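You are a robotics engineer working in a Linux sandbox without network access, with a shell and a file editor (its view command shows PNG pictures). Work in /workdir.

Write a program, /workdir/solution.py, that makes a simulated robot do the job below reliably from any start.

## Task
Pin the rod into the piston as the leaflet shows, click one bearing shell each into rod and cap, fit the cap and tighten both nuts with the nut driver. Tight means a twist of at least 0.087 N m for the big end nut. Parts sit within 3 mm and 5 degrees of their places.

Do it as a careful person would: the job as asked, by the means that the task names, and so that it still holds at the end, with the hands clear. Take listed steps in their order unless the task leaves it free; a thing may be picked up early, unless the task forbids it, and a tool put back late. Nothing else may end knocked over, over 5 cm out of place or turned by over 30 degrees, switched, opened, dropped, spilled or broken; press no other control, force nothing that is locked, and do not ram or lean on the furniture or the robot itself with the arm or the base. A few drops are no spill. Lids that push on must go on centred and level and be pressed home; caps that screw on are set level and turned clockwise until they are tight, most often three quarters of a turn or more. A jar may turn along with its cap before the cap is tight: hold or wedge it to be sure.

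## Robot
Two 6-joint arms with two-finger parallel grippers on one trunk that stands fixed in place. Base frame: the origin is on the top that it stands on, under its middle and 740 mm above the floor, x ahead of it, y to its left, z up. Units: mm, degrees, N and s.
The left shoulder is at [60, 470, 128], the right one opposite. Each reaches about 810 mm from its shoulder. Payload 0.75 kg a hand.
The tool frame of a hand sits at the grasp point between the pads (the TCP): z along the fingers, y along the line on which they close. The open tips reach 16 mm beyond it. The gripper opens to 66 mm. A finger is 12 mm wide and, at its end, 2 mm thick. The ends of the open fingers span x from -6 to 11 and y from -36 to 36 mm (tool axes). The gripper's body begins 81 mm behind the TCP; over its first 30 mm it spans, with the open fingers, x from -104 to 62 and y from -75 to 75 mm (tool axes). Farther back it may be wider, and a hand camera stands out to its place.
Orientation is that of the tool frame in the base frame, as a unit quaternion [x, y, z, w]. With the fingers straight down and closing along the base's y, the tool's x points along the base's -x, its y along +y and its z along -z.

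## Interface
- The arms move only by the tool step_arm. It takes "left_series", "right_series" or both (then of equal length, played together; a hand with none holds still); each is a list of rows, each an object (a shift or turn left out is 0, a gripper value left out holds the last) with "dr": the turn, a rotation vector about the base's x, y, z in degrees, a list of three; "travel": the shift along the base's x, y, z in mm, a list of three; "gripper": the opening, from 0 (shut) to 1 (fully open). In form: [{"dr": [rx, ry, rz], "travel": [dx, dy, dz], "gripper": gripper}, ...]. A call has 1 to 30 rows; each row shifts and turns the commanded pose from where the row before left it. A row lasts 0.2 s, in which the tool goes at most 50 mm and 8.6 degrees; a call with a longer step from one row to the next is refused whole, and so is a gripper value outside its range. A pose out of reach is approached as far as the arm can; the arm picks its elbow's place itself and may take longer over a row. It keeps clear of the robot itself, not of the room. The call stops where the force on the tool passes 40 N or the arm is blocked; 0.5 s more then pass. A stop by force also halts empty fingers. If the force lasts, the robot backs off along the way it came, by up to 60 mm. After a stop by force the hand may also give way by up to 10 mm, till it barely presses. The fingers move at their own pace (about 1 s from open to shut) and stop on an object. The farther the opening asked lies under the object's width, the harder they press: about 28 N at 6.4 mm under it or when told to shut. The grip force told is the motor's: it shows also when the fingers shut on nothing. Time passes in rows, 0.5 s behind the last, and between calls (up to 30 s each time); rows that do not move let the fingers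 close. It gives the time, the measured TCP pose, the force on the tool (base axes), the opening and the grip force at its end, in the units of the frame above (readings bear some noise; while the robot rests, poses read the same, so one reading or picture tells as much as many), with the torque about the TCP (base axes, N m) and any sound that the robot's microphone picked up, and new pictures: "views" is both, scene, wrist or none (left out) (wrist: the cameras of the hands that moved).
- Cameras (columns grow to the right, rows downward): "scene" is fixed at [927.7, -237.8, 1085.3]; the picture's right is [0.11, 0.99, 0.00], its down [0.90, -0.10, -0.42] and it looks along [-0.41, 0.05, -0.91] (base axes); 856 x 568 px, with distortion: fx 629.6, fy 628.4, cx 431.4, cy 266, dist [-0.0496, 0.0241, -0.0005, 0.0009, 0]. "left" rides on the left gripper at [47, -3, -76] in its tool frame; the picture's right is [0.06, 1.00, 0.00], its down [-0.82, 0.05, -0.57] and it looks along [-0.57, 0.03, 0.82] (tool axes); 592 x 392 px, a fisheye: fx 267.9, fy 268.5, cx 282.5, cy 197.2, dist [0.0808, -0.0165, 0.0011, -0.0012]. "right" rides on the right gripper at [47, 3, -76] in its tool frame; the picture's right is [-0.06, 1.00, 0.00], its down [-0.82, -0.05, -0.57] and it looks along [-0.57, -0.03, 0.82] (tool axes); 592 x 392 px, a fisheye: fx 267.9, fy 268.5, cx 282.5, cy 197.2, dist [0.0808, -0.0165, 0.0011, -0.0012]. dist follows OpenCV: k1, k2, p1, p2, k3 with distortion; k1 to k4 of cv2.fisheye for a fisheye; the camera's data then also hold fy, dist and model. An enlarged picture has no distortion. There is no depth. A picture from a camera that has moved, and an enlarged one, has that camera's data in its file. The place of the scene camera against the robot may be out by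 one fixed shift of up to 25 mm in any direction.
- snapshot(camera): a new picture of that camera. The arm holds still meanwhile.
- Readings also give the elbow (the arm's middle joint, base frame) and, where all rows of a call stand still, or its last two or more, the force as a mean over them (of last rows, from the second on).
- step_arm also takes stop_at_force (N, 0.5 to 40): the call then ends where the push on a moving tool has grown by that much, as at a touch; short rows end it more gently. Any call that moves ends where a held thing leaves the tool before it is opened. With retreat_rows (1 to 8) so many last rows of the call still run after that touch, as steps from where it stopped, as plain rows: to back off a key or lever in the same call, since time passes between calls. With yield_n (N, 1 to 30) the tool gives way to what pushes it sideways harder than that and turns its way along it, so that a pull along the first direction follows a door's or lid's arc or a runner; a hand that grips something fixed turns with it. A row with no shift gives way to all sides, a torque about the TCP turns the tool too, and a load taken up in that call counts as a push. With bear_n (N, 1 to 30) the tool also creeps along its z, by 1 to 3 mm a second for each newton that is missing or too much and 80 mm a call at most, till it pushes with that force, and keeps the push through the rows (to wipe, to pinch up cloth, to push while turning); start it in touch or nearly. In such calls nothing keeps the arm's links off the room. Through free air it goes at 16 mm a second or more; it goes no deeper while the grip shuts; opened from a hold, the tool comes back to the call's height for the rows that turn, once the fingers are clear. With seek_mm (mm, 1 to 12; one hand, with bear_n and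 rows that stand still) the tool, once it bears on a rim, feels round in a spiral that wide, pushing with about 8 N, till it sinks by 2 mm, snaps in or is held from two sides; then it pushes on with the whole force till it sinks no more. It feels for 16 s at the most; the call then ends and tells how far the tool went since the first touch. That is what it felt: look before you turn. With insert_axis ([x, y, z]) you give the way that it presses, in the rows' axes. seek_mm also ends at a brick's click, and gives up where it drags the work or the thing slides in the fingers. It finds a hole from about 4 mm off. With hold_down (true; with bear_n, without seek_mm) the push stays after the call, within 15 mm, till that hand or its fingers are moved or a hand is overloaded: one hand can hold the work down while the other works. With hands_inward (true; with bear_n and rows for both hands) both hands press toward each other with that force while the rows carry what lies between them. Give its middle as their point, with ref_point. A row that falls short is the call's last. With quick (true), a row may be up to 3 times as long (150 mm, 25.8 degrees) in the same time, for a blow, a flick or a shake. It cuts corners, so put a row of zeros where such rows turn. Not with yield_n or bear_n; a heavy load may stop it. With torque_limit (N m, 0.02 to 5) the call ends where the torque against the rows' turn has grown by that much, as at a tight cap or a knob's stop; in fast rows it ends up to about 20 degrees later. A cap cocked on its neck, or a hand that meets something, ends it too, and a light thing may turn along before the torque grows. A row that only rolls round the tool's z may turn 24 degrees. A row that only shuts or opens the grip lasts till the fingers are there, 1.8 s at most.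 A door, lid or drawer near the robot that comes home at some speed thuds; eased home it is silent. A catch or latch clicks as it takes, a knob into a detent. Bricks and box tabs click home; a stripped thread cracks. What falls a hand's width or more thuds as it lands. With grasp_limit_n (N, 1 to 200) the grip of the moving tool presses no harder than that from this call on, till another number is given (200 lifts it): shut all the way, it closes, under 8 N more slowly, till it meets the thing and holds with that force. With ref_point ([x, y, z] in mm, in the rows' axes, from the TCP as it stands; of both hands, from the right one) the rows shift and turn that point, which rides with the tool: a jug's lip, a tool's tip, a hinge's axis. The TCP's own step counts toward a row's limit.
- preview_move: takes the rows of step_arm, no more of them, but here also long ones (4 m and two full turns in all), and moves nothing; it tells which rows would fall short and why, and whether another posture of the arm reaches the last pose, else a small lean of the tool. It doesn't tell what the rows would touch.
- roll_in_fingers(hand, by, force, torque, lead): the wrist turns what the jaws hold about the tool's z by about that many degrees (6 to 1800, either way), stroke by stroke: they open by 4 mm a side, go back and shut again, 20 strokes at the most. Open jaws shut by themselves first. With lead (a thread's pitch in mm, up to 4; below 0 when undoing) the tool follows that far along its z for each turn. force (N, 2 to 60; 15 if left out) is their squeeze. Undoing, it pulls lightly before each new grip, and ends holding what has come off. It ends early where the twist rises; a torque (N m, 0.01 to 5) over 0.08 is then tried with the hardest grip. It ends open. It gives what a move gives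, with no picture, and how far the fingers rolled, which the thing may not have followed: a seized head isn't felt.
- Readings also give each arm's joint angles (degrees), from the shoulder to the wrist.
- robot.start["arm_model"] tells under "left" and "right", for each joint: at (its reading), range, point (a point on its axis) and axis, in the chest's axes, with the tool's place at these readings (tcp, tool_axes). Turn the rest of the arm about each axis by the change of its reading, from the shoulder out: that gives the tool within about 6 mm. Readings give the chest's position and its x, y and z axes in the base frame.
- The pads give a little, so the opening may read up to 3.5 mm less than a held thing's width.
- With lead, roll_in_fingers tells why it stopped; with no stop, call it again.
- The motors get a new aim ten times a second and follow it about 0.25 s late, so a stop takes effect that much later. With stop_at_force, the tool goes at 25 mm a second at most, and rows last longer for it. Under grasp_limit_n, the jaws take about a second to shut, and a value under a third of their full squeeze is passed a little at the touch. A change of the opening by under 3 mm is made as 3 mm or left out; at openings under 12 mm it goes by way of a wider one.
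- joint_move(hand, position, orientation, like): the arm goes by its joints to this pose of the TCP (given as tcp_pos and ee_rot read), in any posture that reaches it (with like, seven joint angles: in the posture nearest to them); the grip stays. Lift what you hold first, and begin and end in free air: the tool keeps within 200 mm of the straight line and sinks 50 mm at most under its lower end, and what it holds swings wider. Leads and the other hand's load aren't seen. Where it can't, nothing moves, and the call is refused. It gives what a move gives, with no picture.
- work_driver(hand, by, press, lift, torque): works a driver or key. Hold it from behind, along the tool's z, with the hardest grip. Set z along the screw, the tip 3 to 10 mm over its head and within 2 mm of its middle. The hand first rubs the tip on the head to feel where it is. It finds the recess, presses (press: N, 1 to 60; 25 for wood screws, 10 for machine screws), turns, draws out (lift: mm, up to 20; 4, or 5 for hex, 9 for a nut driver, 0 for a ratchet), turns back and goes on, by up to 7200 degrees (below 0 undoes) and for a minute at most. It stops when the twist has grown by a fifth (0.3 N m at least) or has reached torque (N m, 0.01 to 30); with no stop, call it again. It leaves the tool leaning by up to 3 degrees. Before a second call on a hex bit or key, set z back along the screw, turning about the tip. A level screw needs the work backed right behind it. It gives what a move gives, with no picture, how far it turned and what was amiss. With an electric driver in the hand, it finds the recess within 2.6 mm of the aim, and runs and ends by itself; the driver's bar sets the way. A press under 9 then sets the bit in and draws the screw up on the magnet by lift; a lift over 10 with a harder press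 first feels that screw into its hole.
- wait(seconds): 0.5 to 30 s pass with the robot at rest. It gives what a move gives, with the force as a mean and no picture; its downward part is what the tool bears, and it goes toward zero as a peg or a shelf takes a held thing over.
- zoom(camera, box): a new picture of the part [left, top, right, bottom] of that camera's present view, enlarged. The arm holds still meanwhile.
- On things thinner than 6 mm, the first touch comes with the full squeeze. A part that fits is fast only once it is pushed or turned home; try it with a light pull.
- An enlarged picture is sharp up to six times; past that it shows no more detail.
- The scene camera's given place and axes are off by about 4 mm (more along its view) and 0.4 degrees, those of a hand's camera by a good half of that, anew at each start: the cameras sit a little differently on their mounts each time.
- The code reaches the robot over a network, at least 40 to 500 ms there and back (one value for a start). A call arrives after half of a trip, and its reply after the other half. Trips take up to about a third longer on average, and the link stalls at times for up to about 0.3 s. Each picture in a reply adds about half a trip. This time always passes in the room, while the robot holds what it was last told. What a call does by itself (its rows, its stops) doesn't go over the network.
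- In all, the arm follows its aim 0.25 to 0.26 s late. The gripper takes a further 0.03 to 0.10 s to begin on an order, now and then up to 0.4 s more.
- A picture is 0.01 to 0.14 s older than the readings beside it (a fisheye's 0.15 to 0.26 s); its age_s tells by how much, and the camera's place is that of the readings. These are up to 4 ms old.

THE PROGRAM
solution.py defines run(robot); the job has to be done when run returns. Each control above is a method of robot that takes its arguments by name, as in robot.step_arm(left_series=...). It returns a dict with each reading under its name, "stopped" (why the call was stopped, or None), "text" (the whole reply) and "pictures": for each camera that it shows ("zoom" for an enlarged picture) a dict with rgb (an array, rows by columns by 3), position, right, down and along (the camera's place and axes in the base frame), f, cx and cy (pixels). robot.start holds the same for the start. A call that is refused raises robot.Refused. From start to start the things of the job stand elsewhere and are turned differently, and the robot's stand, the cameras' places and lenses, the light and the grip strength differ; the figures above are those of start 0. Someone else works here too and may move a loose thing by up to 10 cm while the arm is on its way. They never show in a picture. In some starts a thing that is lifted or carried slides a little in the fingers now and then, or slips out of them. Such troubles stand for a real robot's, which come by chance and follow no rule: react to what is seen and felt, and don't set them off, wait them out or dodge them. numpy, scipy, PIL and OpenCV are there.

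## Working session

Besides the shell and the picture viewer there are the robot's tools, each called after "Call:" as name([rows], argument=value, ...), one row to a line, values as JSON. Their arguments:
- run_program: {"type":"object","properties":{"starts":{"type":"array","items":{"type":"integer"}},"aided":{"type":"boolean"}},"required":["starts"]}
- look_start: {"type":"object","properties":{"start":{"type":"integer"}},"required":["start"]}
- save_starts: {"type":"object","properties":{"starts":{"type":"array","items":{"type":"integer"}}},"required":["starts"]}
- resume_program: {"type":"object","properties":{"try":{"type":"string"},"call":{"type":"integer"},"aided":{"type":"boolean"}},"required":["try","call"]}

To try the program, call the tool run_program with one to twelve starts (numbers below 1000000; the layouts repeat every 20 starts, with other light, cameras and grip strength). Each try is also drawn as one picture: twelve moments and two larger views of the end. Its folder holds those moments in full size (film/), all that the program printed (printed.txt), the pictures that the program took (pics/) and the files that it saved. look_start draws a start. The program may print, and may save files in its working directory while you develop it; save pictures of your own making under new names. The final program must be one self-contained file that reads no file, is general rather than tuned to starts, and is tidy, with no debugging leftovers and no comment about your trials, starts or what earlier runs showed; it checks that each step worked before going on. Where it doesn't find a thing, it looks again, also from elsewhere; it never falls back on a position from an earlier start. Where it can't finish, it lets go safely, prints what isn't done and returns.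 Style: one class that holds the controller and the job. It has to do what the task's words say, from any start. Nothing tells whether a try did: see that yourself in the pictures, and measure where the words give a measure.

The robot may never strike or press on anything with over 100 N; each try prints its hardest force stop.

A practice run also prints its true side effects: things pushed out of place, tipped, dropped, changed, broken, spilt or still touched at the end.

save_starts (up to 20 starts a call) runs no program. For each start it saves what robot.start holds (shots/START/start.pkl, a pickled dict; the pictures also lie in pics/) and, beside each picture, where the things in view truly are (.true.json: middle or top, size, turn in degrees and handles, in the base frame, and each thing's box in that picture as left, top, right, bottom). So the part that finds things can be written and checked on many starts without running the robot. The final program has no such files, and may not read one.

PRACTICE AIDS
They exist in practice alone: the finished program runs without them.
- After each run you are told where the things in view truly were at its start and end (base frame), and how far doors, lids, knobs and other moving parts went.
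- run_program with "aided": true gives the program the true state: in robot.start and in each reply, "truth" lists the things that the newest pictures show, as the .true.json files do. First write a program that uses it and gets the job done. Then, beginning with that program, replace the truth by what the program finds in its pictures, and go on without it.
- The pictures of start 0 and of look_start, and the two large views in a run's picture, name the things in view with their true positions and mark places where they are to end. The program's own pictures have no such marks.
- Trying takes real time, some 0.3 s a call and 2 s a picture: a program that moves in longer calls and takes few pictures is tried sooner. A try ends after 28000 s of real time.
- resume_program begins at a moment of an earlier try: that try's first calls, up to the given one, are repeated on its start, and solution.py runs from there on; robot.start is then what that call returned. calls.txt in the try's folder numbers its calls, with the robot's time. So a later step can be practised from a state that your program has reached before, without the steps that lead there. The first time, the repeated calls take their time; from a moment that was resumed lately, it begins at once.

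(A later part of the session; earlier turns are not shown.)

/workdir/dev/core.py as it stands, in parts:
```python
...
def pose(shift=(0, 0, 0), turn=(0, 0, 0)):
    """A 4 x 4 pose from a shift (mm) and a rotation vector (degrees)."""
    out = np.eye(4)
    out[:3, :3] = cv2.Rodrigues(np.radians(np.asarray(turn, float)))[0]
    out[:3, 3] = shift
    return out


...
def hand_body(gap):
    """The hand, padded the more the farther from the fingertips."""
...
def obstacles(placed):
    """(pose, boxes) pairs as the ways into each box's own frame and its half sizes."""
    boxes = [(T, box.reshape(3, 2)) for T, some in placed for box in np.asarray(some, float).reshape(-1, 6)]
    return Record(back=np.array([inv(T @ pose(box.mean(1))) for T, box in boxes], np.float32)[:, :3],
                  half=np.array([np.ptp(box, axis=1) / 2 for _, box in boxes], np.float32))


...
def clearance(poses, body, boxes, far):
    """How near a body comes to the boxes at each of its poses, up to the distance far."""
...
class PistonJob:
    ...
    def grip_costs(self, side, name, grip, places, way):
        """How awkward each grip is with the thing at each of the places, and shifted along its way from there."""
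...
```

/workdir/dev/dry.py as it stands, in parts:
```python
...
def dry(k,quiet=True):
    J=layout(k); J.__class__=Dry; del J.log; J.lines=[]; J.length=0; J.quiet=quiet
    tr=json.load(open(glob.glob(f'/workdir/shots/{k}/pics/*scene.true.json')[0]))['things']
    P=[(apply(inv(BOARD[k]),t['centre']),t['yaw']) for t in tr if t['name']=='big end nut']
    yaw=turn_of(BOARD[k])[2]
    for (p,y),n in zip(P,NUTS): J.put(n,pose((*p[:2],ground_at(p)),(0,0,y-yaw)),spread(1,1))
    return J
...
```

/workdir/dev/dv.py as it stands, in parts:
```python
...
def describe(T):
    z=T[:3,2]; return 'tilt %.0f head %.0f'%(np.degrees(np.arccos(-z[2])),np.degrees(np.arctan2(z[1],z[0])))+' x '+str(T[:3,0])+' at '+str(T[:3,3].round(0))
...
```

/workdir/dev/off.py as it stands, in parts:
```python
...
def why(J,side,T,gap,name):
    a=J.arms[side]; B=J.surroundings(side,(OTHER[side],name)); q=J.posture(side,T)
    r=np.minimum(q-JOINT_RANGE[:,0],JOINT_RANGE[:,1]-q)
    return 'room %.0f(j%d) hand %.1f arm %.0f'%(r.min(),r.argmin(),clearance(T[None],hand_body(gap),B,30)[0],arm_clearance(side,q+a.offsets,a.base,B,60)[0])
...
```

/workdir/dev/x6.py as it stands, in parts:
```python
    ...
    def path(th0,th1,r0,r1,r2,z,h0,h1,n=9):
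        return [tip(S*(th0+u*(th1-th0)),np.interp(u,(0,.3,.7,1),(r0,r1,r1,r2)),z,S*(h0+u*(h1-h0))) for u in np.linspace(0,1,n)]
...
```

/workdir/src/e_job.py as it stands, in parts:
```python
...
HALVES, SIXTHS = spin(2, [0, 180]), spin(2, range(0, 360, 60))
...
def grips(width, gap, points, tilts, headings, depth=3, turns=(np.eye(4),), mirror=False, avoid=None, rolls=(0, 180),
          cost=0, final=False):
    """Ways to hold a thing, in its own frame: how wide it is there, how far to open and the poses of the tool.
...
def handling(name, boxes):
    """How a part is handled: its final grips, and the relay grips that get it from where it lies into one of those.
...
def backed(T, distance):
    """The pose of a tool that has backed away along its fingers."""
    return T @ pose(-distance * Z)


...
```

```bash
cd /workdir; cat src/b_models.py; cat dev/dry.py dev/off.py dev/dv.py dev/ed.py dev/full.py
```

```text
# ---------------------------------------------------------------- the things of the job
# The world is the board's frame: its origin lies on the table under the piston's axis, x runs along
# the wrist pin away from the robot and y along the board towards the nut driver.

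BOARD_TOP, PIN_HEIGHT, ROD_LENGTH, STUD_Y, STUD_TOP, CAP_BOSS, NUT_HEIGHT = 15.0, 46.0, 120.0, 31.0, 31.0, 24.0, 9.0
SHELL_BORE, SPLIT_FACE, PITCH, SOCKET_DEPTH, HOLDER_DEPTH = 21.2, 165.3, 1.0, 8.1, 30.0
HOMES = {"piston": (0, 0, 0), "rod": (-70, -160, 151.6), "pin": (60, -150, 34.5), "cap": (-70, 160, 48),
         "shell 1": (60, -270, 46.1), "shell 2": (-40, -270, 46.1), "driver": (20, 280, BOARD_TOP)}
LOADS = {"piston": (3.4, 33), "rod": (4.0, -52), "pin": (0.8, 0), "cap": (1.6, -14), "driver": (0.6, 55)}  # N, and at which z
GROUND_BOXES = np.array([(-900, 900, -1200, 1200, -100, 0), (-170, 130, -340, 340, 0, BOARD_TOP)])


def ground_at(place):
    """The height of the board or the table under a place."""
    return BOARD_TOP * (abs(place[0] + 20) < 150 and abs(place[1]) < 340)


def both_sides(outline):
    outline = np.array(outline, float)
    return np.r_[outline, (outline * [-1, 1])[::-1]]


def mirrored(boxes, axis):
    """Boxes (x0, x1, y0, y1, z0, z1) together with their mirror images."""
    boxes = np.array(boxes, float).reshape(-1, 3, 2)
    images = boxes.copy()
    images[:, axis] = -boxes[:, axis, ::-1]
    return np.r_[boxes, images].reshape(-1, 6)


def shifted(boxes, x, y):
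    return np.array(boxes, float).reshape(-1, 6) + [x, x, y, y, 0, 0]


def blind(shape):
    """A solid that only hides what lies behind it."""
    return trimmed(shape, np.zeros(len(shape.points), bool))


def see_through(shape):
    """The edges of a solid, which hide nothing."""
    return Record(**dict(vars(shape), triangles=shape.triangles[:0], facing=shape.facing[:0]))


def model(shapes, boxes):
    """What a thing looks like, and the boxes that the hands keep out of."""
    return Record(shape=joined(shapes), boxes=np.array(boxes, float).reshape(-1, 6))


def board_model():
    def vee(width, mouth, top, bottom):
        return [(width, BOARD_TOP), (width, top), (mouth, top), (0, bottom), (-mouth, top), (-width, top),
                (-width, BOARD_TOP)]

    def at(name, *shapes):
        return moved(pose((*HOMES[name][:2], 0)), joined(shapes))

    shapes = [prism(rectangle(-170, 130, -340, 340), 2, 0, 13.5, step=4, bare=(0,)),
              marking(rectangle(108.8, 125, -85, 85), 2, 15.2, 1, step=3), block(-46, 46, -56, 56, 15, 29)]
    for s in (-1, 1):
        shapes.append(prism(np.array([(40.2, 29), (56, 29), (56, 161), (44, 161), (40.2, 153)]) * [s, 1], 0, -22, 22))
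        shapes += [prism(np.array([(11.2, 133), (22, 133), (22, 161), (15, 161), (11.2, 153)]) * [t, 1],
                         1, s * 32, s * 40.2) for t in (-1, 1)]
        shapes += [at("rod", block(-20.8, 20.8, s * 27.1, s * 39.7, 15, 129.3)),
                   at("pin", prism(vee(16.4, 8.3, 31, 23), 0, s * 12, s * 20))]
    shapes += [at("rod", block(-20.8, 20.8, -27.1, 27.1, 15, 42.7)), at("cap", block(-15.8, 15.8, -34.9, 34.9, 15, 18.3)),
               at("driver", block(-20, 20, -20, 20, 15, 45), marking(arc(8.65), 2, 45, 1))]
    shapes += [at(name, prism(vee(29.3, 21.2, 37, 16), 0, -6, 6)) for name in ("shell 1", "shell 2")]
    boxes = [[(-46, 46, -56, 56, 0, 29), (57, 63, 137, 143, 0, 20), (57, 63, 187, 193, 0, 20)],
             mirrored([(-22, 22, 40.2, 56, 0, 161), *mirrored([(11.2, 22, 32, 45, 133, 161)], 0)], 1),
             shifted([*mirrored([(-21, 21, 27, 40, 0, 130)], 1), (-21, 21, -40, 40, 0, 43)], *HOMES["rod"][:2]),
             shifted(mirrored([(12, 20, -16.4, 16.4, 0, 31)], 0), *HOMES["pin"][:2]),
             shifted((-16, 16, -35, 35, 0, 19), *HOMES["cap"][:2]),
             shifted((-20, 20, -20, 20, 0, 45), *HOMES["driver"][:2])]
    boxes += [shifted((-6, 6, -29.3, 29.3, 0, 37), *HOMES[name][:2]) for name in ("shell 1", "shell 2")]
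    return model(shapes, np.concatenate(boxes))


def piston_model():
    """It stands on its crown. A ring shuts the bore at -x, so the pin goes in at +x."""
    shapes = [lathe([(36, 15), (36, 30)], 2, count=48), marking(arc(7, centre=(0, PIN_HEIGHT)), 0, -28.8, -1)]
    for s in (-1, 1):
        boss = both_sides([(18, 30), (15.8, 55), (8, 62)])
        shapes += [see_through(prism(boss, 0, s * 10.9, s * 29)), blind(prism(boss, 0, s * 10.9, s * 27)),
                   marking(arc(10.15, centre=(0, PIN_HEIGHT)), 0, s * 29, s),
                   marking(arc(9.1, centre=(0, PIN_HEIGHT)), 0, s * 10.9, -s),
                   prism(np.r_[arc(36, 50.3, 129.7, 11), arc(31.8, 136.3, 43.7, 11)] * [1, s], 2, 30, 67)]
        webs = joined([block(s * 20, s * 22.9, t * 15, t * 24.5, 30, 56) for t in (-1, 1)])
        shapes.append(trimmed(webs, (webs.points[:, 2] > 55.9) & (np.abs(np.abs(webs.points[:, 1]) - 19) < 3.5)))
    return model(shapes, [(-35, 35, -10, 10, 15, 30), (-30, 30, -20, 20, 15, 30),
                          *mirrored([(10.9, 29, -16.5, 16.5, 15, 55), (10.9, 29, -11, 11, 15, 62),
                                     (20, 23, -25, 25, 15, 56)], 0),
                          *mirrored([(-23, 23, 22, 29, 15, 67), (-14, 14, 29, 36, 15, 67), (-20, 20, 29, 33, 15, 67)], 1)])


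def rod_model():
    """Its origin is the middle of the big end; z runs along the studs and x along the bores."""
    big_end = np.r_[[(12, -40.1), (26.3, -21.7), (39, -21.7), (39, 0)], arc(23.5, 0, -180, 25),
                    [(-39, 0), (-39, -21.7), (-26.3, -21.7), (-12, -40.1)]]
    shapes = [prism(big_end, 0, -10, 10, step=1), prism(both_sides([(12, -40.1), (8.1, -106.9)]), 0, -7, 7),
              lathe([(15.5, -10), (15.5, 10)], 0, (0, -ROD_LENGTH), step=1)]
    for s in (-1, 1):
        shapes += [lathe([(3, 0), (3, STUD_TOP - 1), (2, STUD_TOP)], 2, (0, s * STUD_Y), 16, step=0.7, crease=50),
                   marking(arc(9.1, centre=(0, -ROD_LENGTH)), 0, s * 10, s)]
    return model(shapes, [(-10, 10, -15.5, 15.5, -135.5, -104.5), (-7, 7, -11, 11, -105, -40),
                          (-10, 10, -22, 22, -40, -22),
                          *mirrored([(-10, 10, 22, 39, -22, 0), (-3, 3, 28, 34, 0, STUD_TOP)], 1)])


def cap_model():
    """Its origin is the middle of its bore; z points out of the split face."""
    arch = prism(np.r_[[(17.5, -29), (21.5, -24), (23.51, -24)], arc(23.5, 0, -180, 25),
                       [(-23.51, -24), (-21.5, -24), (-17.5, -29)]], 0, -10, 10, step=1)
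    shapes = [trimmed(arch, (np.abs(arch.points[:, 1]) < 23.2) | (arch.points[:, 2] > -3))]
    for s in (-1, 1):
        boss = prism(both_sides([(10, 23.5), (10, 35), (5, 39)]) * [1, s], 2, -CAP_BOSS, 0, step=1)
        hole = arc(3.45, count=16, centre=(0, s * STUD_Y))
        shapes += [trimmed(boss, np.abs(boss.points[:, 1]) > 23.8), marking(hole, 2, 0, 1), marking(hole, 2, -CAP_BOSS, -1)]
    return model(shapes, [(-10, 10, -21, 21, -29, -22), *mirrored([(-10, 10, 21, 39, -CAP_BOSS, 0)], 1)])


def shell_model():
    """It lies in its frame as the cap does."""
    return model([prism(np.r_[arc(23.5, 0, -180, 25), arc(SHELL_BORE, -180, 0, 25)], 0, -10.2, 10.2, step=1)]
                 + [marking(rectangle(-10.2, 10.2, s * SHELL_BORE, s * 22.3), 2, 0, 1, step=1) for s in (-1, 1)],
                 [(-10.2, 10.2, -15, 15, -23.5, -SHELL_BORE), *mirrored([(-10.2, 10.2, 17, 23.5, -16, 0)], 1)])


def pin_model():
    return model([lathe([(7.6, -28), (9, -25.75), (9, 25.75), (7.6, 28)], 0, step=1, crease=50)]
                 + [marking(arc(5.43), 0, s * 28, s) for s in (-1, 1)], (-28, 28, -9, 9, -9, 9))


def hexagon(across, height):
    """Its flats face along x."""
    return lift(arc(across / np.sqrt(3), 30, 390, 6), 2, height)


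def nut_model():
    holes = [marking(arc(3.1, count=24), 2, height, side, step=0.5) for height, side in ((0, -1), (NUT_HEIGHT, 1))]
    return model([loft([hexagon(10, 0), hexagon(10, NUT_HEIGHT)], step=0.5), *holes], (-5, 5, -5.5, 5.5, 0, NUT_HEIGHT))


def driver_model():
    """Its origin is the mouth of the socket, whose corners point along x; z runs up to the handle."""
    lobes = arc(1, count=36) * (1 - 0.07 * np.cos(np.radians(np.arange(36) * 60)))[:, None]
    handle = [lift(lobes * r, 2, z) for r, z in ((8.5, 39.2), (14.9, 45.9), (14.9, 91.8), (11.4, 98))]
    return model([loft(handle, crease=40, bare=(1, 2)), lathe([(4.3, 18.4), (4.3, 39.2)], 2, bare=(0,)),
                  lathe([(7.8, 0), (7.8, 18.4), (6.3, 19.9)], 2, step=1, crease=60)],
                 [(-15, 15, -15, 15, 39, 98), (-7.5, 7.5, -7.5, 7.5, 0, 39)])


def leaflet_model():
    """Its frame lies in its face: the origin is the middle of the foot edge and z runs up the page."""
    card = block(-2, 0, -210, 210, 0, 304, step=6)
    return model([trimmed(card, card.points[:, 0] > -0.5), marking(rectangle(-202, 202, 7, 273), 0, 0.1, 1, step=8)],
                 [(-8, 0, -210, 210, 0, 304), (-90, 0, -210, 210, 0, 130)])


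ON_SIDE = spin(1, 90)
RESTS = {  # the poses in which a part lies on flat ground, each with the turn after which it looks the same
    "piston": [(pose(-BOARD_TOP * Z), 180)], "rod": [(pose((52, 0, 10)) @ ON_SIDE, 360)],
    "pin": [(pose(9 * Z, -90 * Z), 180), (pose(28 * Z, -90 * Y), 1)],
    "cap": [(pose((14, 0, 10)) @ ON_SIDE, 360), (spin(0, 180), 180), (pose(29 * Z), 180)],
    "shell": [(pose((14, 0, 10.2)) @ ON_SIDE, 360), (spin(0, 180), 180), (pose(23.5 * Z), 180)],
    "driver": [(pose((0, 55, 13.8), 90 * X), 360)], "nut": [(np.eye(4), 60), (pose((0, -4.5, 5), 90 * Z) @ ON_SIDE, 180)]}
LEAFLET_LEAN = pose((96, 0, 1), (0, -29.5, 0))


# ---------------------------------------------------------------- the hand, in the tool's axes

PAD = np.array([3.3, 0, 16.1])
FINGER_SECTIONS = [(16.1, -1.6, 8.2, 0, 0.8), (0, -7.3, 11.3, 1.7, 7.1), (-25, -16.4, 16.4, 4.3, 19.7),
                   (-40, -21.8, 19, 5.8, 26), (-46, -24, 24, 6.4, 42), (-76, -30, 22, 9, 42)]
FINGER_EDGES = [((8.23, 0.05, 16.43), (-1.6, -0.19, 15.83)), ((-1.6, -0.19, 15.83), (-19.2, 4.72, -32.8)),
                ((9.48, -0.06, 13.9), (15.86, 17.55, -20.9)), ((1.7, 1.9, -2.2), (-10.5, 5.24, -36.3)),
                ((2.1, 1.86, -1.8), (6.01, 4.0, -22.6)), ((9.0, 0.5, 12.3), (15.3, 4.08, -20.9))]
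PALM_BOXES = np.array([(-22, 22, -76, 76, -111, -76), (34, 63, -17, 17, -98, -66), (-119, -60, -28, 28, -146, -89),
                       (-62, 36, -26, 26, -200, -105)], float)
CAMERA_MOUNTS = {"left": pose((47.1, -2.8, -75.5), (-28.07, -26.4, 83.6)),
                 "right": pose((46.94, 2.83, -76.07), (-26.84, -28.52, 90.2))}


def finger_rings(gap, side):
    return np.array([lift(rectangle(x0, x1, side * (gap / 2 + y0), side * (gap / 2 + y1)), 2, z)
                     for z, x0, x1, y0, y1 in FINGER_SECTIONS])


def hand_boxes(gap):
    fingers = [(b[1], b[2], gap / 2 + a[3], gap / 2 + b[4], b[0], a[0])
               for a, b in zip(FINGER_SECTIONS, FINGER_SECTIONS[1:])]
    return np.r_[PALM_BOXES, mirrored(fingers, 1)]


@functools.cache
def hand_shape(gap):
    """The hand as something that hides things."""
    return blind(joined([loft(finger_rings(gap, s) * [1.04, 1, 1] + [0, 0, 0.6], step=99) for s in (-1, 1)]
                        + [block(*box, step=99) for box in PALM_BOXES[[0, 2, 3]]]))


def finger_lines(gap):
    """The edges of the fingers that the hand's own camera always sees."""
    lines = np.array([(np.array(line) + [0, gap / 2, 0]) * [1, s, 1] for line in FINGER_EDGES for s in (-1, 1)])
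    shape = edge_points(np.concatenate([lines, np.tile(X, (len(lines), 2, 1))], 1), 1.0, 0)
    shape.left = shape.right = unit(CAMERA_MOUNTS["left"][:3, 3] - shape.points)
    shape.sharp[:] = True
    return shape
"""kinematic dry run of the whole job"""
from off import *
import json,sys
class Dry(Dev):
    quiet=True
    def log(s,*a):
        l=' '.join(map(str,a)); s.lines.append(l)
        if not s.quiet: print(l,flush=True)
    def at(s,side,q):
        if joint_room(q)<0: s.log('WARN range',side,q)
        s.note_posture(side,np.array(q)); return dict(stopped=None)
    def follow(s,side,corners,step,gaps={},**o):
        c=np.array([s.arms[side].posture,*corners]); s.length+=np.linalg.norm(np.diff(c,axis=0)*LEVERS,axis=1).sum()
        if np.abs(np.diff(c,axis=0)).max()>40: s.log('WARN jump')
        if gaps.get(0) is not None: s.arms[side].gap=gaps[0]
        return s.at(side,corners[-1])
    def move(s,side,goal,push=None): return s.at(side,s.posture(side,goal))
    def play(s,side,commands,*a,**o): return s.at(side,commands[-1]+sag(commands[-1]))
    def bear(s,*a,**o): pass
    def pause(s): pass
    def follow_board(s): pass
    def find_leaflet(s,v): pass
    def view(s,*a): pass
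    def look(s,*a,**o): return True
    def save(s,t): pass
    def locate(s,name): s.lost.discard(name)
    def prepare(s): pass
    def fingers(s,side,gap):
        a=s.arms[side]; a.gap=a.grip.width-1.5 if gap==0 and a.grip else gap; return a.gap
    def settle(s,side,goal,*a,**o): s.move(side,goal); return 0
    def press_shell(s,name,host): super().press_shell(name,host); return True
    def stroke(s,*a): return 30
    def look_at_stud(s,cameras,end,names,*a):
        if names==['driver'] and s.things['driver'].parent=='rod' and s.height('driver')<24.85:
            s.things['driver'].pose=s.things['driver'].pose@screwed(-min(40,(24.85-s.height('driver'))*360))
        return True
    def offset(s,*a): return PistonJob.offset(s,*a)
    def rod_offset(s): return PistonJob.rod_offset(s)
    def advance(s,*a,**o): return PistonJob.advance(s,*a,**o)
def dry(k,quiet=True):
    J=layout(k); J.__class__=Dry; del J.log; J.lines=[]; J.length=0; J.quiet=quiet
    tr=json.load(open(glob.glob(f'/workdir/shots/{k}/pics/*scene.true.json')[0]))['things']
    P=[(apply(inv(BOARD[k]),t['centre']),t['yaw']) for t in tr if t['name']=='big end nut']
    yaw=turn_of(BOARD[k])[2]
    for (p,y),n in zip(P,NUTS): J.put(n,pose((*p[:2],ground_at(p)),(0,0,y-yaw)),spread(1,1))
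    return J
if __name__=='__main__':
    a,b=map(int,sys.argv[1].split('-')); import io,contextlib
    for k in (map(int,sys.argv[2].split(',')) if len(sys.argv)>2 else range(20)):
        J=dry(k,len(sys.argv)<4); t=time.time()
        if a>1: J.things['piston'].pose=spin(2,180)
        if a>2: J.things['rod'].pose=pose(166*Z)
        if a>4: J.put('pin',pose(46*Z),spread(1,1),'piston')
        if a>5: J.put('shell 2',np.eye(4),spread(1,1),'rod')
        if a>6: J.put('shell 1',np.eye(4),spread(1,1),'cap')
        if a>7: J.put('cap',spin(0,180),spread(1,1),'rod')
        J.done=a; J.stop_at=b+1
        with contextlib.redirect_stdout(io.StringIO() if J.quiet else sys.stdout): J.run()
        print(k,'done' if J.done>b else f'FAILED {J.done}',f'{time.time()-t:.0f}s len {J.length/1000:.1f}',' | '.join(' '.join(l.split()[1:l.split().index(next(w for w in l.split()[1:] if '.' in w))+1]) for l in J.lines if l.startswith('choose')),*{l[:110] for l in J.lines if l.startswith(('WARN','TROUBLE'))},flush=True)
"""offline job from a checkpoint or a saved start"""
from dv import *
class Fake:
    n=0
    class Refused(Exception): pass
    def __init__(s,start): s.start=start
    def snapshot(s,camera): return s.start
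def fresh(start):
    os.chdir('/tmp'); J=Dev(Fake(pickle.load(open(f'/workdir/shots/{start}/start.pkl','rb')))); J.log=lambda *a:print(*a); return J
def offline(ck,start=0):
    J=fresh(start); vars(J).update(pickle.load(open(ck,'rb')))
    for a in J.arms.values():
        if np.shape(getattr(a,'friction_doubt',0))!=(12,12): a.friction_doubt=FRICTION_DOUBT
    for n in J.things:
        if n in J.models: J.things[n].shape=J.models[n].shape
    return J
def layout(k):
    """surveyed and parked"""
    f=f'/workdir/dev/cache/lay{k}.pkl'
    if not os.path.exists(f):
        J=fresh(k); v=J.view('scene'); J.find_board(v); J.find_leaflet(v); J.spot_nuts(v); print([J.where(n)[:3,3] for n in NUTS if n in J.things]); os.makedirs('/workdir/dev/cache',exist_ok=True)
        pickle.dump((J.where('leaflet'),J.things['scene camera'].pose,J.arms['left'].base),open(f,'wb'))
    J=fresh(k); L,C,B=pickle.load(open(f,'rb'))
    J.things['leaflet']=Record(pose=L,parent=None,shape=J.models['leaflet'].shape); J.put('scene camera',C,spread(1,0.1))
    B=inv(BOARD[k])
    for side in SIDES: J.arms[side].base=B; J.note_posture(side,PARKING[side].copy())
    return J
def why(J,side,T,gap,name):
    a=J.arms[side]; B=J.surroundings(side,(OTHER[side],name)); q=J.posture(side,T)
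    r=np.minimum(q-JOINT_RANGE[:,0],JOINT_RANGE[:,1]-q)
    return 'room %.0f(j%d) hand %.1f arm %.0f'%(r.min(),r.argmin(),clearance(T[None],hand_body(gap),B,30)[0],arm_clearance(side,q+a.offsets,a.base,B,60)[0])
def stage(J,n):
    """things as after step n"""
    J.things['piston'].pose=spin(2,180)
    if n>=2: J.things['rod'].pose=pose(166*Z)
    if n>=3: J.put('pin',pose(46*Z),spread(1,1),'piston')
    if n>=4: J.put('shell 1',np.eye(4),spread(1,1),'rod')
    if n>=5: J.put('shell 2',np.eye(4),spread(1,1),'cap')
    if n>=6: J.things['cap'].pose=pose(166*Z)@spin(0,180)
    return J
"""dev wrapper: logging, checkpoints, overlays"""
import pickle, time, os, glob
from tools import *
from rec import Rec
import core
np.set_printoptions(precision=2,suppress=True,linewidth=200)
def describe(T):
    z=T[:3,2]; return 'tilt %.0f head %.0f'%(np.degrees(np.arccos(-z[2])),np.degrees(np.arctan2(z[1],z[0])))+' x '+str(T[:3,0])+' at '+str(T[:3,3].round(0))
class Dev(PistonJob):
    overlays=True
    def log(s,*a):
        with open('log.txt','a') as f: print(f'[{s.robot.n-1} t{getattr(s,"t",0):.0f}]',*a,file=f)
    def take_in(s,r):
        s.t=r['t']; s.reply=r
        for l in r.get('text','').split('\n'):
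            if any(w in l for w in ('sound','click','thud','crack','heard')): s.log('SOUND',l,repr(r.get('heard')))
        if r.get('stopped'): s.log('STOP',r['stopped'])
        return super().take_in(r)
    def match(s,*a,**o):
        s.last_fit=super().match(*a,**o); return s.last_fit
    def draw(s,views,names,marks,f=None,tag=''):
        th={n:Record(**vars(t)) for n,t in s.things.items()}
        if f:
            for n in f.poses: th[n].pose=f.poses[n]
        for v in views:
            order=[*names,*marks]; order+=[n for n in th if th[n].shape is not None and n not in order]
            B=[(th[n].shape if n in (*names,*marks) else blind(th[n].shape),world_pose(th,n)) for n in order]
            im=np.concatenate([v.picture['rgb'],overlay(v.picture,world_pose(th,v.carrier),B,1,6)],1)
            Image.fromarray(im).save(f'look_{s.robot.n-1:04d}_{v.carrier.split()[0]}{tag}.jpg',quality=88)
    def recognise(s,views,names,marks=('board',),**o):
        t=time.process_time(); ok=super().recognise(views,names,marks,**o); f=s.last_fit
        s.log('look',' '.join(v.carrier.split()[0] for v in views),'ok' if not ok and f.share>0.6 else 'FAIL',' '.join(f'{n}:{a:.2f}/{b}' for n,(a,b) in f.match.items()),f'{time.process_time()-t:.1f}s')
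        for k,n in enumerate(f.poses):
            if n!='scene camera' and np.abs(f.twists[6*k:6*k+6]).max()>0.6: s.log('     ',n,f.twists[6*k:6*k+6])
        if s.overlays: s.draw(views,names,marks,f)
        return ok
    def rediscover(s,views,name,*a,**o):
        t=time.process_time(); b=s.things.get(name); ok=super().rediscover(views,name,*a,**o)
        s.log('rediscover',name,ok,twist_of(inv(b.pose)@s.things[name].pose) if ok and b else '',f'{time.process_time()-t:.1f}s')
        if s.overlays and s.things.get(name): s.draw(views,[name],('board',),None,'_re')
        return ok
    def settle(s,side,goal,*a,**o):
        n=s.robot.n; m=super().settle(side,goal,*a,**o); s.log('settle',side,f'{m:.2f} in {s.robot.n-n}'); return m
    def fingers(s,side,gap,*a,**o):
        g=super().fingers(side,gap,*a,**o); s.log('fingers',side,gap,'->',g,'force',s.reply[side+'_gripper_force']); return g
    def move(s,side,goal,push=None):
        a=s.arms[side]; aim=s.posture(side,goal); moves=aim-a.posture
        r=super().move(side,goal,push)
        if push is not None and np.any(push): s.log('   push',push,'miss',s.miss(side,goal,PAD),'at',apply(s.things[side].pose,PAD),'F',r[side+'_ft_force'])
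        with open('moves.pkl','ab') as f: pickle.dump(dict(n=s.robot.n-1,side=side,aim=aim,moves=moves,push=push,cmd=posture_for(side,a.command),q=a.posture,bias=a.bias,play=a.play,held=[n for n in PARTS if n in s.things and s.holder(n)==side]),f)
        return r
    def choose(s,name,*a,**o):
        t=time.process_time(); c=super().choose(name,*a,**o)
        if c is None: s.log('choose',name,'NONE 0.0',f'{time.process_time()-t:.1f}s'); return c
        s.log('choose',name,c.side[0]+(c.go.func.__name__[0] if c.go else 'd'),round(float(c.costs.min()),1),c.grip.width,describe(s.where(name)@c.grip.poses[c.costs.argmin()]),f'{time.process_time()-t:.1f}s'); return c
    def advance(s,name,T,way,*a,**o):
        r=super().advance(name,T,way,*a,**o); s.log('advance',name,'to',T[:3,3],'short %.1f'%r,'off',twist_of(inv(T)@s.where(name))); return r
    def travel(s,side,goal,*a,**o):
        t=time.process_time(); n=s.robot.n; super().travel(side,goal,*a,**o); s.log('travel',side,describe(s.things[side].pose),f'{time.process_time()-t:.1f}s')
    def save(s,tag):
        d={k:v for k,v in vars(s).items() if k not in('robot','reply','models','last_fit','handling')}
        pickle.dump(d,open(f'ck_{tag}.pkl','wb')); s.log('checkpoint',tag)
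    done=0; stop_at=99
    def steps(s):
        for k,(text,step) in enumerate(super().steps()):
            if s.done<=k<s.stop_at: s.log('=== STEP',k,text); yield text,step
    def attempt(s,step,tries):
        def logged():
            try: return step()
            except Exception as e:
                import traceback; s.log('TROUBLE',repr(e),' < '.join(f'{f.name}:{f.lineno}' for f in traceback.extract_tb(e.__traceback__)[::-1][:5])); raise
        r=super().attempt(logged,tries)
        if not r and step!=s.withdraw: s.done+=1; s.save(f's{s.done}')
        return r
    def offset(s,name,T):
        o=super().offset(name,T)
        if norm(o[1])<100: s.log('   offset',name,o.ravel())
        return o
    def rod_offset(s): o=super().rod_offset(); s.log('   rod offset',o); return o
    def stroke(s,side,centre,T,angle,*a):
        g=super().stroke(side,centre,T,angle,*a); s.log('stroke',angle,'gap',g); return g
    def widest_arc(s,*a):
        r=super().widest_arc(*a); s.log('arc',r[0],describe(r[1]),r[2]); return r
    def follow_board(s):
        b=s.arms['left'].base; super().follow_board(); s.log('follow_board',twist_of(b@inv(s.arms['left'].base)))
    def off(s,side,goal): return twist_of(inv(goal)@s.things[side].pose)
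    def shot(s,camera,points=None,tag=''):
        v=s.view(camera,points); Image.fromarray(v.picture['rgb']).save(f'shot_{s.robot.n-1:04d}_{camera}{tag}.jpg',quality=90); return v
def begin(robot,ck=None):
    robot=Rec(robot); J=Dev(robot)
    if ck:
        d=pickle.load(open(ck,'rb')); vars(J).update(d)
        robot.n=int([l for l in open(os.path.dirname(ck)+'/log.txt') if l.strip().endswith('checkpoint '+os.path.basename(ck)[3:-4])][0][1:].split()[0])+1
        for a in J.arms.values():
            if np.shape(getattr(a,'friction_doubt',0))!=(12,12): a.friction_doubt=FRICTION_DOUBT; a.bias=a.bias*0; a.play=a.play*0
        for n in J.things:
            if n in J.models: J.things[n].shape=J.models[n].shape
    return J
def sub(f,a,b,n=1):
    f='/workdir/'+({'m':'src/b_models.py','c':'src/c_fit.py','d':'src/d_arm.py','e':'src/e_job.py','f':'src/f_steps.py','g':'src/g_leaflet.py','a':'src/a_geometry.py','dv':'dev/dv.py'}.get(f,f))
    s=open(f).read(); assert s.count(a)>=1,(f,a); assert n==0 or s.count(a)==1,('many',f,a); open(f,'w').write(s.replace(a,b))
def method(f,name,text):
    """replaces a method (or appends it)"""
    import re
    f='/workdir/'+({'e':'src/e_job.py','f':'src/f_steps.py','g':'src/g_leaflet.py'}.get(f,f)); s=open(f).read()
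    m=re.search(r'^    def '+name+r'\(.*?(?=^\n    def |^\n    # ----|\Z)',s,re.S|re.M)
    text=text.strip('\n')+'\n'
    open(f,'w').write(s[:m.start()]+text+s[m.end():] if m else s+'\n'+text)
from dv import *
def run(robot):
    begin(robot).run()
```

```bash
cd /workdir; cat src/c_fit.py; cat /tmp/p6.py /tmp/p2.py
```

```text
# ---------------------------------------------------------------- fitting things to pictures
# Things form a tree: each has a pose in the frame of its parent (None is the world) and a shape. A view
# is a picture with the name of what carries its camera and the camera's pose on that.

def lineage(things, name):
    return [] if name is None else [name] + lineage(things, things[name].parent)


def world_pose(things, name):
    return functools.reduce(np.matmul, [things[n].pose for n in lineage(things, name)[::-1]], np.eye(4))


def spread(shift, turn):
    """A covariance from the doubts in mm and in degrees, each one number or three."""
    return np.diag(np.r_[np.broadcast_to(shift, 3), np.broadcast_to(turn, 3)].astype(float) ** 2)


def carried(T):
    """The matrix that turns a small twist in a frame into the same move, told in the frame T of it."""
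    R = T[:3, :3].T
    out = np.kron(np.eye(2), R)
    out[:3, 3:] = R @ np.cross(np.eye(3), T[:3, 3]).T * np.pi / 180
    return out


def edge_rows(views, things, free, used, spacing):
    """For each view, the model edges that it should show and how they move with the free things."""
    names = [name for name in things if things[name].shape is not None]
    places = {name: world_pose(things, name) for name in things}
    out = []
    for view in views:
        camera = places[view.carrier] @ view.mount
        bodies = [(things[n].shape if n in used else blind(things[n].shape), places[n]) for n in names]
        rows = []
        for name, index in zip(names, visible_edges(view.picture, camera, bodies, spacing)):
            if not len(index):
                continue
            shape, L = things[name].shape, inv(camera) @ places[name]
            pixels, normals = edge_pixels(view.picture, L, shape, index)
            local, points = apply(L, shape.points[index]), apply(places[name], shape.points[index])
            slope = np.stack([((project(view.picture, local + 0.01 * e) - pixels) * normals).sum(1) * 100
                              for e in camera[:3, :3]], 1)
            J = [np.zeros((len(index), 0))]
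            for mover in free:
                sign = (mover in lineage(things, name)) - (mover in lineage(things, view.carrier))
                R, arm = places[mover][:3, :3], points - places[mover][:3, 3]
                J += [sign * slope @ R, sign * np.cross(arm, slope) @ R * np.pi / 180]
            rows.append((pixels, normals, np.concatenate(J, 1), np.full(len(index), name, object)))
        if rows:
            out.append((view.picture, *map(np.concatenate, zip(*rows))))
    return out


def edge_evidence(rows, reach):
    """The edges found near the model's: offsets, how good each is, the Jacobian and the owners."""
    found = [edge_candidates(picture, pixels, normals, reach, 3 + reach // 8) for picture, pixels, normals, _, _ in rows]
    offsets, strength = map(np.concatenate, zip(*found))
    quality = np.minimum(strength / 3.5, 1) ** 2 * (strength / np.maximum(strength.max(1, keepdims=True), 1e-6)) ** 0.3
    return offsets, quality, np.concatenate([r[3] for r in rows]), np.concatenate([r[4] for r in rows])


def settle_on_edges(offsets, quality, J, starts, widths, pull, stiffness):
    """Robust fits from several starts at once, against a prior at pull: moves, scores and precisions."""
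    x, every = starts, np.arange(len(J))
    outer = (J[:, :, None] * J[:, None, :]).reshape(len(J), -1)
    offsets, quality = offsets.astype(np.float32), quality.astype(np.float32)
    for share in (0.5, 0.3, 0.2, 0.12, 0.07, 0.03, 0, 0):
        scale = np.maximum(share * widths, 1.1).astype(np.float32)
        miss = (offsets - (x @ J.T).astype(np.float32)[:, :, None]) / scale[:, None]
        weight = quality / (1 + miss * miss) ** 2
        chosen = weight.argmax(2)
        weight = weight.max(2)
        trust = weight / (3 * scale ** 2)
        precision = (trust @ outer).reshape(len(x), J.shape[1], -1) + stiffness
        x = np.linalg.solve(precision, ((trust * offsets[every, chosen]) @ J + stiffness @ pull)[..., None])[..., 0]
    return x, weight.sum(1) / 2 - ((x - pull) @ stiffness * (x - pull)).sum(1) / 2, precision


def fit(views, things, free, prior, used, seed=0, tries=40):
    """Fits the free things to the pictures' edges; prior is the covariance of their twists, each in its own frame.

    Only the edges of the used things count, and a seed above 0 begins at a random place. Returns the poses, their
    twists and covariance, a score and, for each used thing, the share and the number of edge points that met an edge.
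    """
    stiffness, doubt, dice = np.linalg.inv(prior), prior, np.random.default_rng(seed)
    expected = {name: things[name].pose for name in free}
    things = {name: Record(**vars(thing)) for name, thing in things.items()}
    result = Record(covariance=prior, score=0.0, match={})
    if seed:
        doubt = prior / 2
        for name, twist in zip(free, dice.multivariate_normal(np.zeros(len(prior)), prior).reshape(-1, 2, 3)):
            things[name].pose = things[name].pose @ pose(*twist)
    for _ in range(5):
        rows = edge_rows(views, things, free, used, 4.0)
        if not rows:
            break
        J = np.concatenate([r[3] for r in rows])
        widths = np.sqrt((J @ doubt * J).sum(1))
        reach = int(np.clip(2.5 * np.percentile(widths, 80), 4, 48))
        offsets, quality, J, owners = edge_evidence(rows, reach)
        pull = np.concatenate([twist_of(inv(things[name].pose) @ expected[name]) for name in free])
        starts = dice.multivariate_normal(np.zeros(len(pull)), doubt, tries if reach > 5 else 1, check_valid="ignore")
        starts[0] = 0
        moves, scores, precisions = settle_on_edges(offsets, quality, J, starts, widths, pull, stiffness)
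        best = scores.argmax()
        for k, name in enumerate(free):
            things[name].pose = things[name].pose @ pose(*moves[best, 6 * k:6 * k + 6].reshape(2, 3))
        met = ((np.abs(offsets - (J @ moves[best])[:, None]) < 1.3) & (quality > 0.25)).any(1)
        result = Record(covariance=np.linalg.inv(precisions[best]), score=float(scores[best]),
                        match={name: (float(met[owners == name].mean()), int(met[owners == name].sum()))
                               for name in set(owners)})
        if reach <= 6 and np.percentile(np.abs(J @ moves[best]), 90) < 1.5:
            break
        doubt = 0.05 * doubt + 0.05 * np.outer(moves[best], moves[best]) + result.covariance
    result.poses = {name: things[name].pose for name in free}
    result.twists = np.concatenate([twist_of(inv(expected[name]) @ things[name].pose) for name in free])
    return result


def edge_maps(picture, tolerance):
    """For eight directions, how clearly an edge with that normal passes near each pixel."""
    tones = edge_image(picture)
    gx, gy = (cv2.Sobel(tones, cv2.CV_32F, *order) / 8 for order in ((1, 0), (0, 1)))
    xx, xy, yy = (cv2.GaussianBlur(p.mean(2), (0, 0), 1) for p in (gx * gx, gx * gy, gy * gy))
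    maps = []
    for angle in np.arange(8) * np.pi / 8:
        c, s = np.float32([np.cos(angle), np.sin(angle)])
        power = np.maximum(c * c * xx + 2 * c * s * xy + s * s * yy, 0)
        edge = np.minimum(np.sqrt(power) / 6, 1) * (power / (xx + yy + 0.5)) ** 5
        edge = cv2.GaussianBlur(cv2.dilate(edge, np.ones((2 * tolerance + 1,) * 2)), (0, 0), 0.6 * tolerance + 0.3)
        edge = edge - 0.7 * cv2.blur(edge, (12 * tolerance + 13,) * 2)
        edge[[0, -1]], edge[:, [0, -1]] = 0, 0
        maps.append(edge)
    return np.array(maps)


def search_plane(picture, camera, shape, base, xs, ys, yaws, tolerance, count, covers=(), points=200):
    """The best few places for a shape that stands at pose(x, y, yaw) @ base, in a picture without distortion."""
    maps = edge_maps(picture, tolerance)
    height, width = maps.shape[1:]
    K = np.array([[picture["f"], 0, picture["cx"]], [0, picture.get("fy", picture["f"]), picture["cy"]], [0, 0, 1]])
    grid = np.stack(np.meshgrid(xs, ys, [0]), -1).reshape(-1, 3).astype(float)
    middle = grid.mean(0)
    offsets = ((grid - middle) @ camera[:3, :3] @ K.T).astype(np.float32)
    everywhere = dict(picture, rgb=np.zeros((9999, 9999, 0)), cx=5000, cy=5000)
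    scores = []
    for yaw in yaws:
        T = pose(middle, (0, 0, yaw)) @ base
        index = visible_edges(everywhere, camera, [(shape, T), *covers], 2.0 * tolerance)[0]
        index = index[::len(index) // points + 1]
        normals = edge_pixels(picture, inv(camera) @ T, shape, index)[1]
        bins = np.round(np.arctan2(normals[:, 1], normals[:, 0]) * 8 / np.pi).astype(int) % 8
        u, v, w = (apply(inv(camera) @ T, shape.points[index]) @ K.T).astype(np.float32).T[:, :, None] + offsets.T[:, None]
        w = np.maximum(w, 1)
        column, row = (u / w + 0.5).clip(0, width - 1).astype(int), (v / w + 0.5).clip(0, height - 1).astype(int)
        scores.append(maps[bins[:, None], row, column].sum(0) / max(len(index), 1))
    scores = np.array(scores).reshape(len(yaws), len(ys), len(xs))
    peaks = np.argwhere(scores == maximum_filter(scores, 5))
    peaks = peaks[np.argsort(-scores[tuple(peaks.T)])[:count]]
    return [(pose((xs[i], ys[j], 0), (0, 0, yaws[k])) @ base, float(scores[k, j, i])) for k, j, i in peaks]


def brass_spots(picture, camera, height):
    """The places at this height where something small and brass coloured shows, the clearest first."""
    red, green, blue = np.log(picture["rgb"].astype(np.float32) + 10).transpose(2, 0, 1)
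    brass = green - blue - 2 * np.maximum(red - green - 0.38, 0) - np.maximum(green - red, 0)
    grid = np.stack(np.meshgrid(np.arange(-300, 230, 1.5), np.arange(-460, 460, 1.5), [height]), -1)[:, :, 0]
    local = apply(inv(camera), grid)
    pixels = project(picture, local).reshape(*grid.shape[:2], 2).astype(np.float32)
    pixels[unit(local)[..., 2] < 0.5] = -9
    flat = cv2.remap(brass, pixels, None, cv2.INTER_LINEAR, borderMode=cv2.BORDER_REPLICATE)
    flat = cv2.GaussianBlur(flat, (0, 0), 1.5)
    score = flat - cv2.morphologyEx(flat, cv2.MORPH_OPEN, cv2.getStructuringElement(cv2.MORPH_ELLIPSE, (17, 17)))
    score = np.minimum(score, flat - np.median(flat[90:520, 90:280]))
    score[((pixels < 2) | (pixels > np.array(picture["rgb"].shape[1::-1]) - 3)).any(2)] = 0
    peaks = (score == maximum_filter(score, 11)) & (score > 0.12)
    return sorted(zip(score[peaks], grid[peaks]), key=lambda spot: -spot[0])


def straightened(picture):
    """The scene picture without its lens distortion."""
    K = np.array([[picture["f"], 0, picture["cx"]], [0, picture.get("fy", picture["f"]), picture["cy"]], [0, 0, 1]])
    flat = {key: value for key, value in picture.items() if key not in ("dist", "model", "tones")}
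    return dict(flat, rgb=cv2.undistort(np.ascontiguousarray(picture["rgb"]), K, np.array(picture.get("dist", np.zeros(5)))))
import sys; sys.path.insert(0,'/workdir/dev')
from dry import *
for k in map(int,sys.argv[1].split(',')):
    J=dry(k); print('LAYOUT',k); J.things['piston'].pose=spin(2,180)
    P=J.rod_seat()@HALVES
    g=grips(21.5, 30, [(0, 0, z) for z in (-56, -63, -70,-77,-84,-91)], range(30, 86, 5), (0, 180), avoid=J.models['rod'].boxes)
    E=J.endings('rod',itertools.product(SIDES,[g]),P,[42*Z])
    for e in E:
        for i in np.argsort(e.costs)[:5:2]:
            if e.costs[i]>30: continue
            T=P[e.best[i]]@e.grip.poses[i]; print(' place',e.side,'%.1f (%.1f)'%(e.costs[i],g.costs[i]),describe(T),why(J,e.side,T,30,'rod'),'| back',why(J,e.side,backed(T,40),30,'rod'),'| up',why(J,e.side,pose(42*Z)@T,22,'rod'))
import sys; sys.path.insert(0,'/workdir/dev')
from dry import *
for k in map(int,sys.argv[1].split(',')):
    J=dry(k); print('LAYOUT',k,J.where('leaflet')[:3,3])
    seat, way = HALVES[1], [20 * Z, 56 * Z - 54 * X]
    E=J.endings('piston',itertools.product(SIDES,J.handling['piston'].final),[seat],way)
    for e in E:
        for i in np.argsort(e.costs)[:4]: print(e.side,'%.1f'%e.costs[i],describe(seat@e.grip.poses[i]),e.postures[i].round(),why(J,e.side,seat@e.grip.poses[i],13,'piston'))
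    p=J.choose('piston',way,[seat],way); J.grasp(p.side,'piston',p.grip,p.grip.poses[p.number]); J.lift('piston',way)
    spots,cost=J.free_spots('piston',J.handling['piston'].upright); print(len(spots),cost[::50])
    for e in E:
        few=np.argsort(e.costs)[:12]; grip=only(e.grip,e.grip.poses[few],e.costs[few])
        a=J.grip_costs(e.side,'piston',grip,spots,[25*Z]); b=J.effort(e.side,spots[:,None]@grip.poses,e.postures[few])
        c=cost[:,None]+a+b
        for n in np.argsort(c.min(1))[:4]:
            i=c[n].argmin(); print(' ',e.side,'%.1f = %.1f %.1f %.1f'%(c[n,i],cost[n],a[n,i],b[n,i]),'put',describe(J.tool_for('piston',spots[n])),J.posture(p.side,J.tool_for('piston',spots[n])).round(),'take',describe(spots[n]@grip.poses[i]),J.posture(e.side,spots[n]@grip.poses[i]).round())
```

```bash
cd /workdir/dev; cat > /tmp/p12.py <<'E'
import sys; sys.path.insert(0,'/workdir/dev')
from dry import *
J=dry(0)
seat, way = HALVES[1], [20 * Z, 56 * Z - 54 * X]
print(J.handling['piston'].finals[0].poses.shape)
for z in (62.5,61.5,61,60):
  for th in (237,239.3,241.5,244):
    p=(33*np.cos(np.radians(th)),33*np.sin(np.radians(th)),z)
    for gap in (11,13):
        g=grips(4.2,gap,[p],(46,48,50,52,54,56),[th-270+1.7],3,HALVES,True,rolls=[0])
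        c=[J.grip_costs(s,'piston',g,[seat],way)[0] for s in SIDES]
        s=int(np.argmin([x.min() for x in c])); i=c[s].argmin(); T=seat@g.poses[i]
        print(z,th,gap,SIDES[s],'%.1f'%c[s][i],describe(T)[:18],why(J,SIDES[s],T,gap,'piston'),'| self %.1f'%clearance(g.poses[i:i+1],hand_body(4),obstacles([(np.eye(4),J.models['piston'].boxes[2:8])]),9)[0],'|',why(J,SIDES[s],pose(20*Z)@T,4,'piston'),'|',why(J,SIDES[s],backed(T,40),gap,'piston'))
E
python /tmp/p12.py; grep -n "piston" /workdir/old/src_055/e_job.py | head
```

```text
(16, 4, 4)
62.5 237 11 left 6.8 tilt 54 head -31 x room 6(j4) hand 4.0 arm 60 | self 1.5 | room 8(j4) hand 2.2 arm 60 | room 6(j4) hand 24.4 arm 60
62.5 237 13 left 6.8 tilt 54 head -31 x room 6(j4) hand 3.1 arm 60 | self 1.5 | room 8(j4) hand 2.2 arm 60 | room 6(j4) hand 23.9 arm 60
62.5 239.3 11 left 3.9 tilt 52 head -29 x room 10(j4) hand 2.7 arm 60 | self 2.4 | room 12(j4) hand 3.3 arm 60 | room 10(j4) hand 23.7 arm 60
62.5 239.3 13 left 5.2 tilt 56 head -29 x room 7(j4) hand 2.2 arm 57 | self 1.2 | room 8(j4) hand 3.6 arm 60 | room 8(j4) hand 28.2 arm 52
62.5 241.5 11 left 4.5 tilt 56 head -27 x room 10(j4) hand 2.0 arm 54 | self 1.5 | room 11(j4) hand 4.9 arm 59 | room 10(j4) hand 28.2 arm 49
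62.5 241.5 13 left 7.4 tilt 56 head -27 x room 10(j4) hand 1.3 arm 54 | self 1.5 | room 11(j4) hand 4.9 arm 59 | room 10(j4) hand 28.0 arm 49
62.5 244 11 left 10.0 tilt 56 head -24 x room 12(j4) hand 0.9 arm 51 | self 2.2 | room 14(j4) hand 3.7 arm 56 | room 13(j4) hand 26.2 arm 45
62.5 244 13 left 17.2 tilt 56 head -24 x room 12(j4) hand 0.0 arm 51 | self 2.2 | room 14(j4) hand 3.7 arm 56 | room 13(j4) hand 26.0 arm 45
61.5 237 11 left 6.9 tilt 54 head -31 x room 6(j4) hand 4.0 arm 60 | self 0.8 | room 7(j4) hand 2.2 arm 60 | room 6(j4) hand 24.4 arm 59
61.5 237 13 left 6.9 tilt 54 head -31 x room 6(j4) hand 3.1 arm 60 | self 0.8 | room 7(j4) hand 2.2 arm 60 | room 6(j4) hand 23.9 arm 59
61.5 239.3 11 left 3.9 tilt 52 head -29 x room 10(j4) hand 2.7 arm 60 | self 1.4 | room 12(j4) hand 3.3 arm 60 | room 10(j4) hand 23.7 arm 59
61.5 239.3 13 left 5.2 tilt 56 head -29 x room 7(j4) hand 2.2 arm 57 | self 0.2 | room 8(j4) hand 3.6 arm 60 | room 7(j4) hand 28.2 arm 52
61.5 241.5 11 left 4.5 tilt 56 head -27 x room 9(j4) hand 2.0 arm 54 | self 0.7 | room 11(j4) hand 4.9 arm 59 | room 10(j4) hand 28.2 arm 48
61.5 241.5 13 left 7.4 tilt 56 head -27 x room 9(j4) hand 1.3 arm 54 | self 0.7 | room 11(j4) hand 4.9 arm 59 | room 10(j4) hand 28.0 arm 48
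61.5 244 11 left 10.0 tilt 56 head -24 x room 12(j4) hand 0.9 arm 51 | self 1.2 | room 14(j4) hand 3.7 arm 56 | room 13(j4) hand 26.2 arm 45
61.5 244 13 left 17.2 tilt 56 head -24 x room 12(j4) hand 0.0 arm 51 | self 1.2 | room 14(j4) hand 3.7 arm 56 | room 13(j4) hand 26.0 arm 45
61 237 11 left 6.9 tilt 54 head -31 x room 6(j4) hand 4.0 arm 60 | self 0.3 | room 7(j4) hand 2.2 arm 60 | room 6(j4) hand 24.4 arm 59
61 237 13 left 6.9 tilt 54 head -31 x room 6(j4) hand 3.1 arm 60 | self 0.3 | room 7(j4) hand 2.2 arm 60 | room 6(j4) hand 23.9 arm 59
61 239.3 11 left 4.0 tilt 52 head -29 x room 10(j4) hand 2.7 arm 60 | self 0.9 | room 12(j4) hand 3.3 arm 60 | room 10(j4) hand 23.7 arm 59
61 239.3 13 left 5.3 tilt 56 head -29 x room 7(j4) hand 2.2 arm 57 | self -0.3 | room 8(j4) hand 3.6 arm 60 | room 7(j4) hand 28.2 arm 52
61 241.5 11 left 4.5 tilt 56 head -27 x room 9(j4) hand 2.0 arm 54 | self 0.5 | room 11(j4) hand 4.9 arm 59 | room 10(j4) hand 28.2 arm 48
61 241.5 13 left 7.4 tilt 56 head -27 x room 9(j4) hand 1.3 arm 54 | self 0.5 | room 11(j4) hand 4.9 arm 59 | room 10(j4) hand 28.0 arm 48
61 244 11 left 10.0 tilt 56 head -24 x room 12(j4) hand 0.9 arm 51 | self 0.7 | room 14(j4) hand 3.7 arm 56 | room 13(j4) hand 26.2 arm 45
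61 244 13 left 17.2 tilt 56 head -24 x room 12(j4) hand 0.0 arm 51 | self 0.7 | room 14(j4) hand 3.7 arm 56 | room 13(j4) hand 26.0 arm 45
60 237 11 left 6.8 tilt 52 head -31 x room 7(j4) hand 2.9 arm 60 | self -0.1 | room 9(j4) hand 1.8 arm 60 | room 7(j4) hand 21.9 arm 60
60 237 13 left 7.0 tilt 54 head -31 x room 6(j4) hand 3.1 arm 60 | self -0.7 | room 7(j4) hand 2.2 arm 60 | room 6(j4) hand 23.9 arm 59
60 239.3 11 left 4.0 tilt 52 head -29 x room 10(j4) hand 2.7 arm 60 | self -0.1 | room 12(j4) hand 3.3 arm 60 | room 10(j4) hand 23.7 arm 59
60 239.3 13 left 5.3 tilt 56 head -29 x room 7(j4) hand 2.2 arm 57 | self -0.6 | room 8(j4) hand 3.6 arm 60 | room 7(j4) hand 28.2 arm 51
60 241.5 11 left 4.5 tilt 56 head -27 x room 9(j4) hand 2.0 arm 54 | self -0.3 | room 11(j4) hand 4.9 arm 59 | room 10(j4) hand 28.2 arm 48
60 241.5 13 left 7.4 tilt 56 head -27 x room 9(j4) hand 1.3 arm 54 | self -0.3 | room 11(j4) hand 4.9 arm 59 | room 10(j4) hand 28.0 arm 48
60 244 11 left 10.0 tilt 56 head -24 x room 12(j4) hand 0.9 arm 51 | self -0.3 | room 14(j4) hand 3.7 arm 55 | room 13(j4) hand 26.2 arm 45
60 244 13 left 17.2 tilt 56 head -24 x room 12(j4) hand 0.0 arm 51 | self -0.3 | room 14(j4) hand 3.7 arm 55 | room 13(j4) hand 26.0 arm 45
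6:PARTS = ("piston", "rod", "pin", "cap", "shell 1", "shell 2", "driver", *NUTS)
7:HOME_DOUBTS = {"piston": spread((0.3, 0.3, 0.1), (0.1, 0.1, 1)), "rod": spread((0.7, 0.7, 0.2), (0.4, 0.4, 1.5)),
88:    """Drives the two arms and builds the piston and rod."""
93:        self.models = {"board": board_model(), "leaflet": leaflet_model(), "piston": piston_model(), "rod": rod_model(),
```

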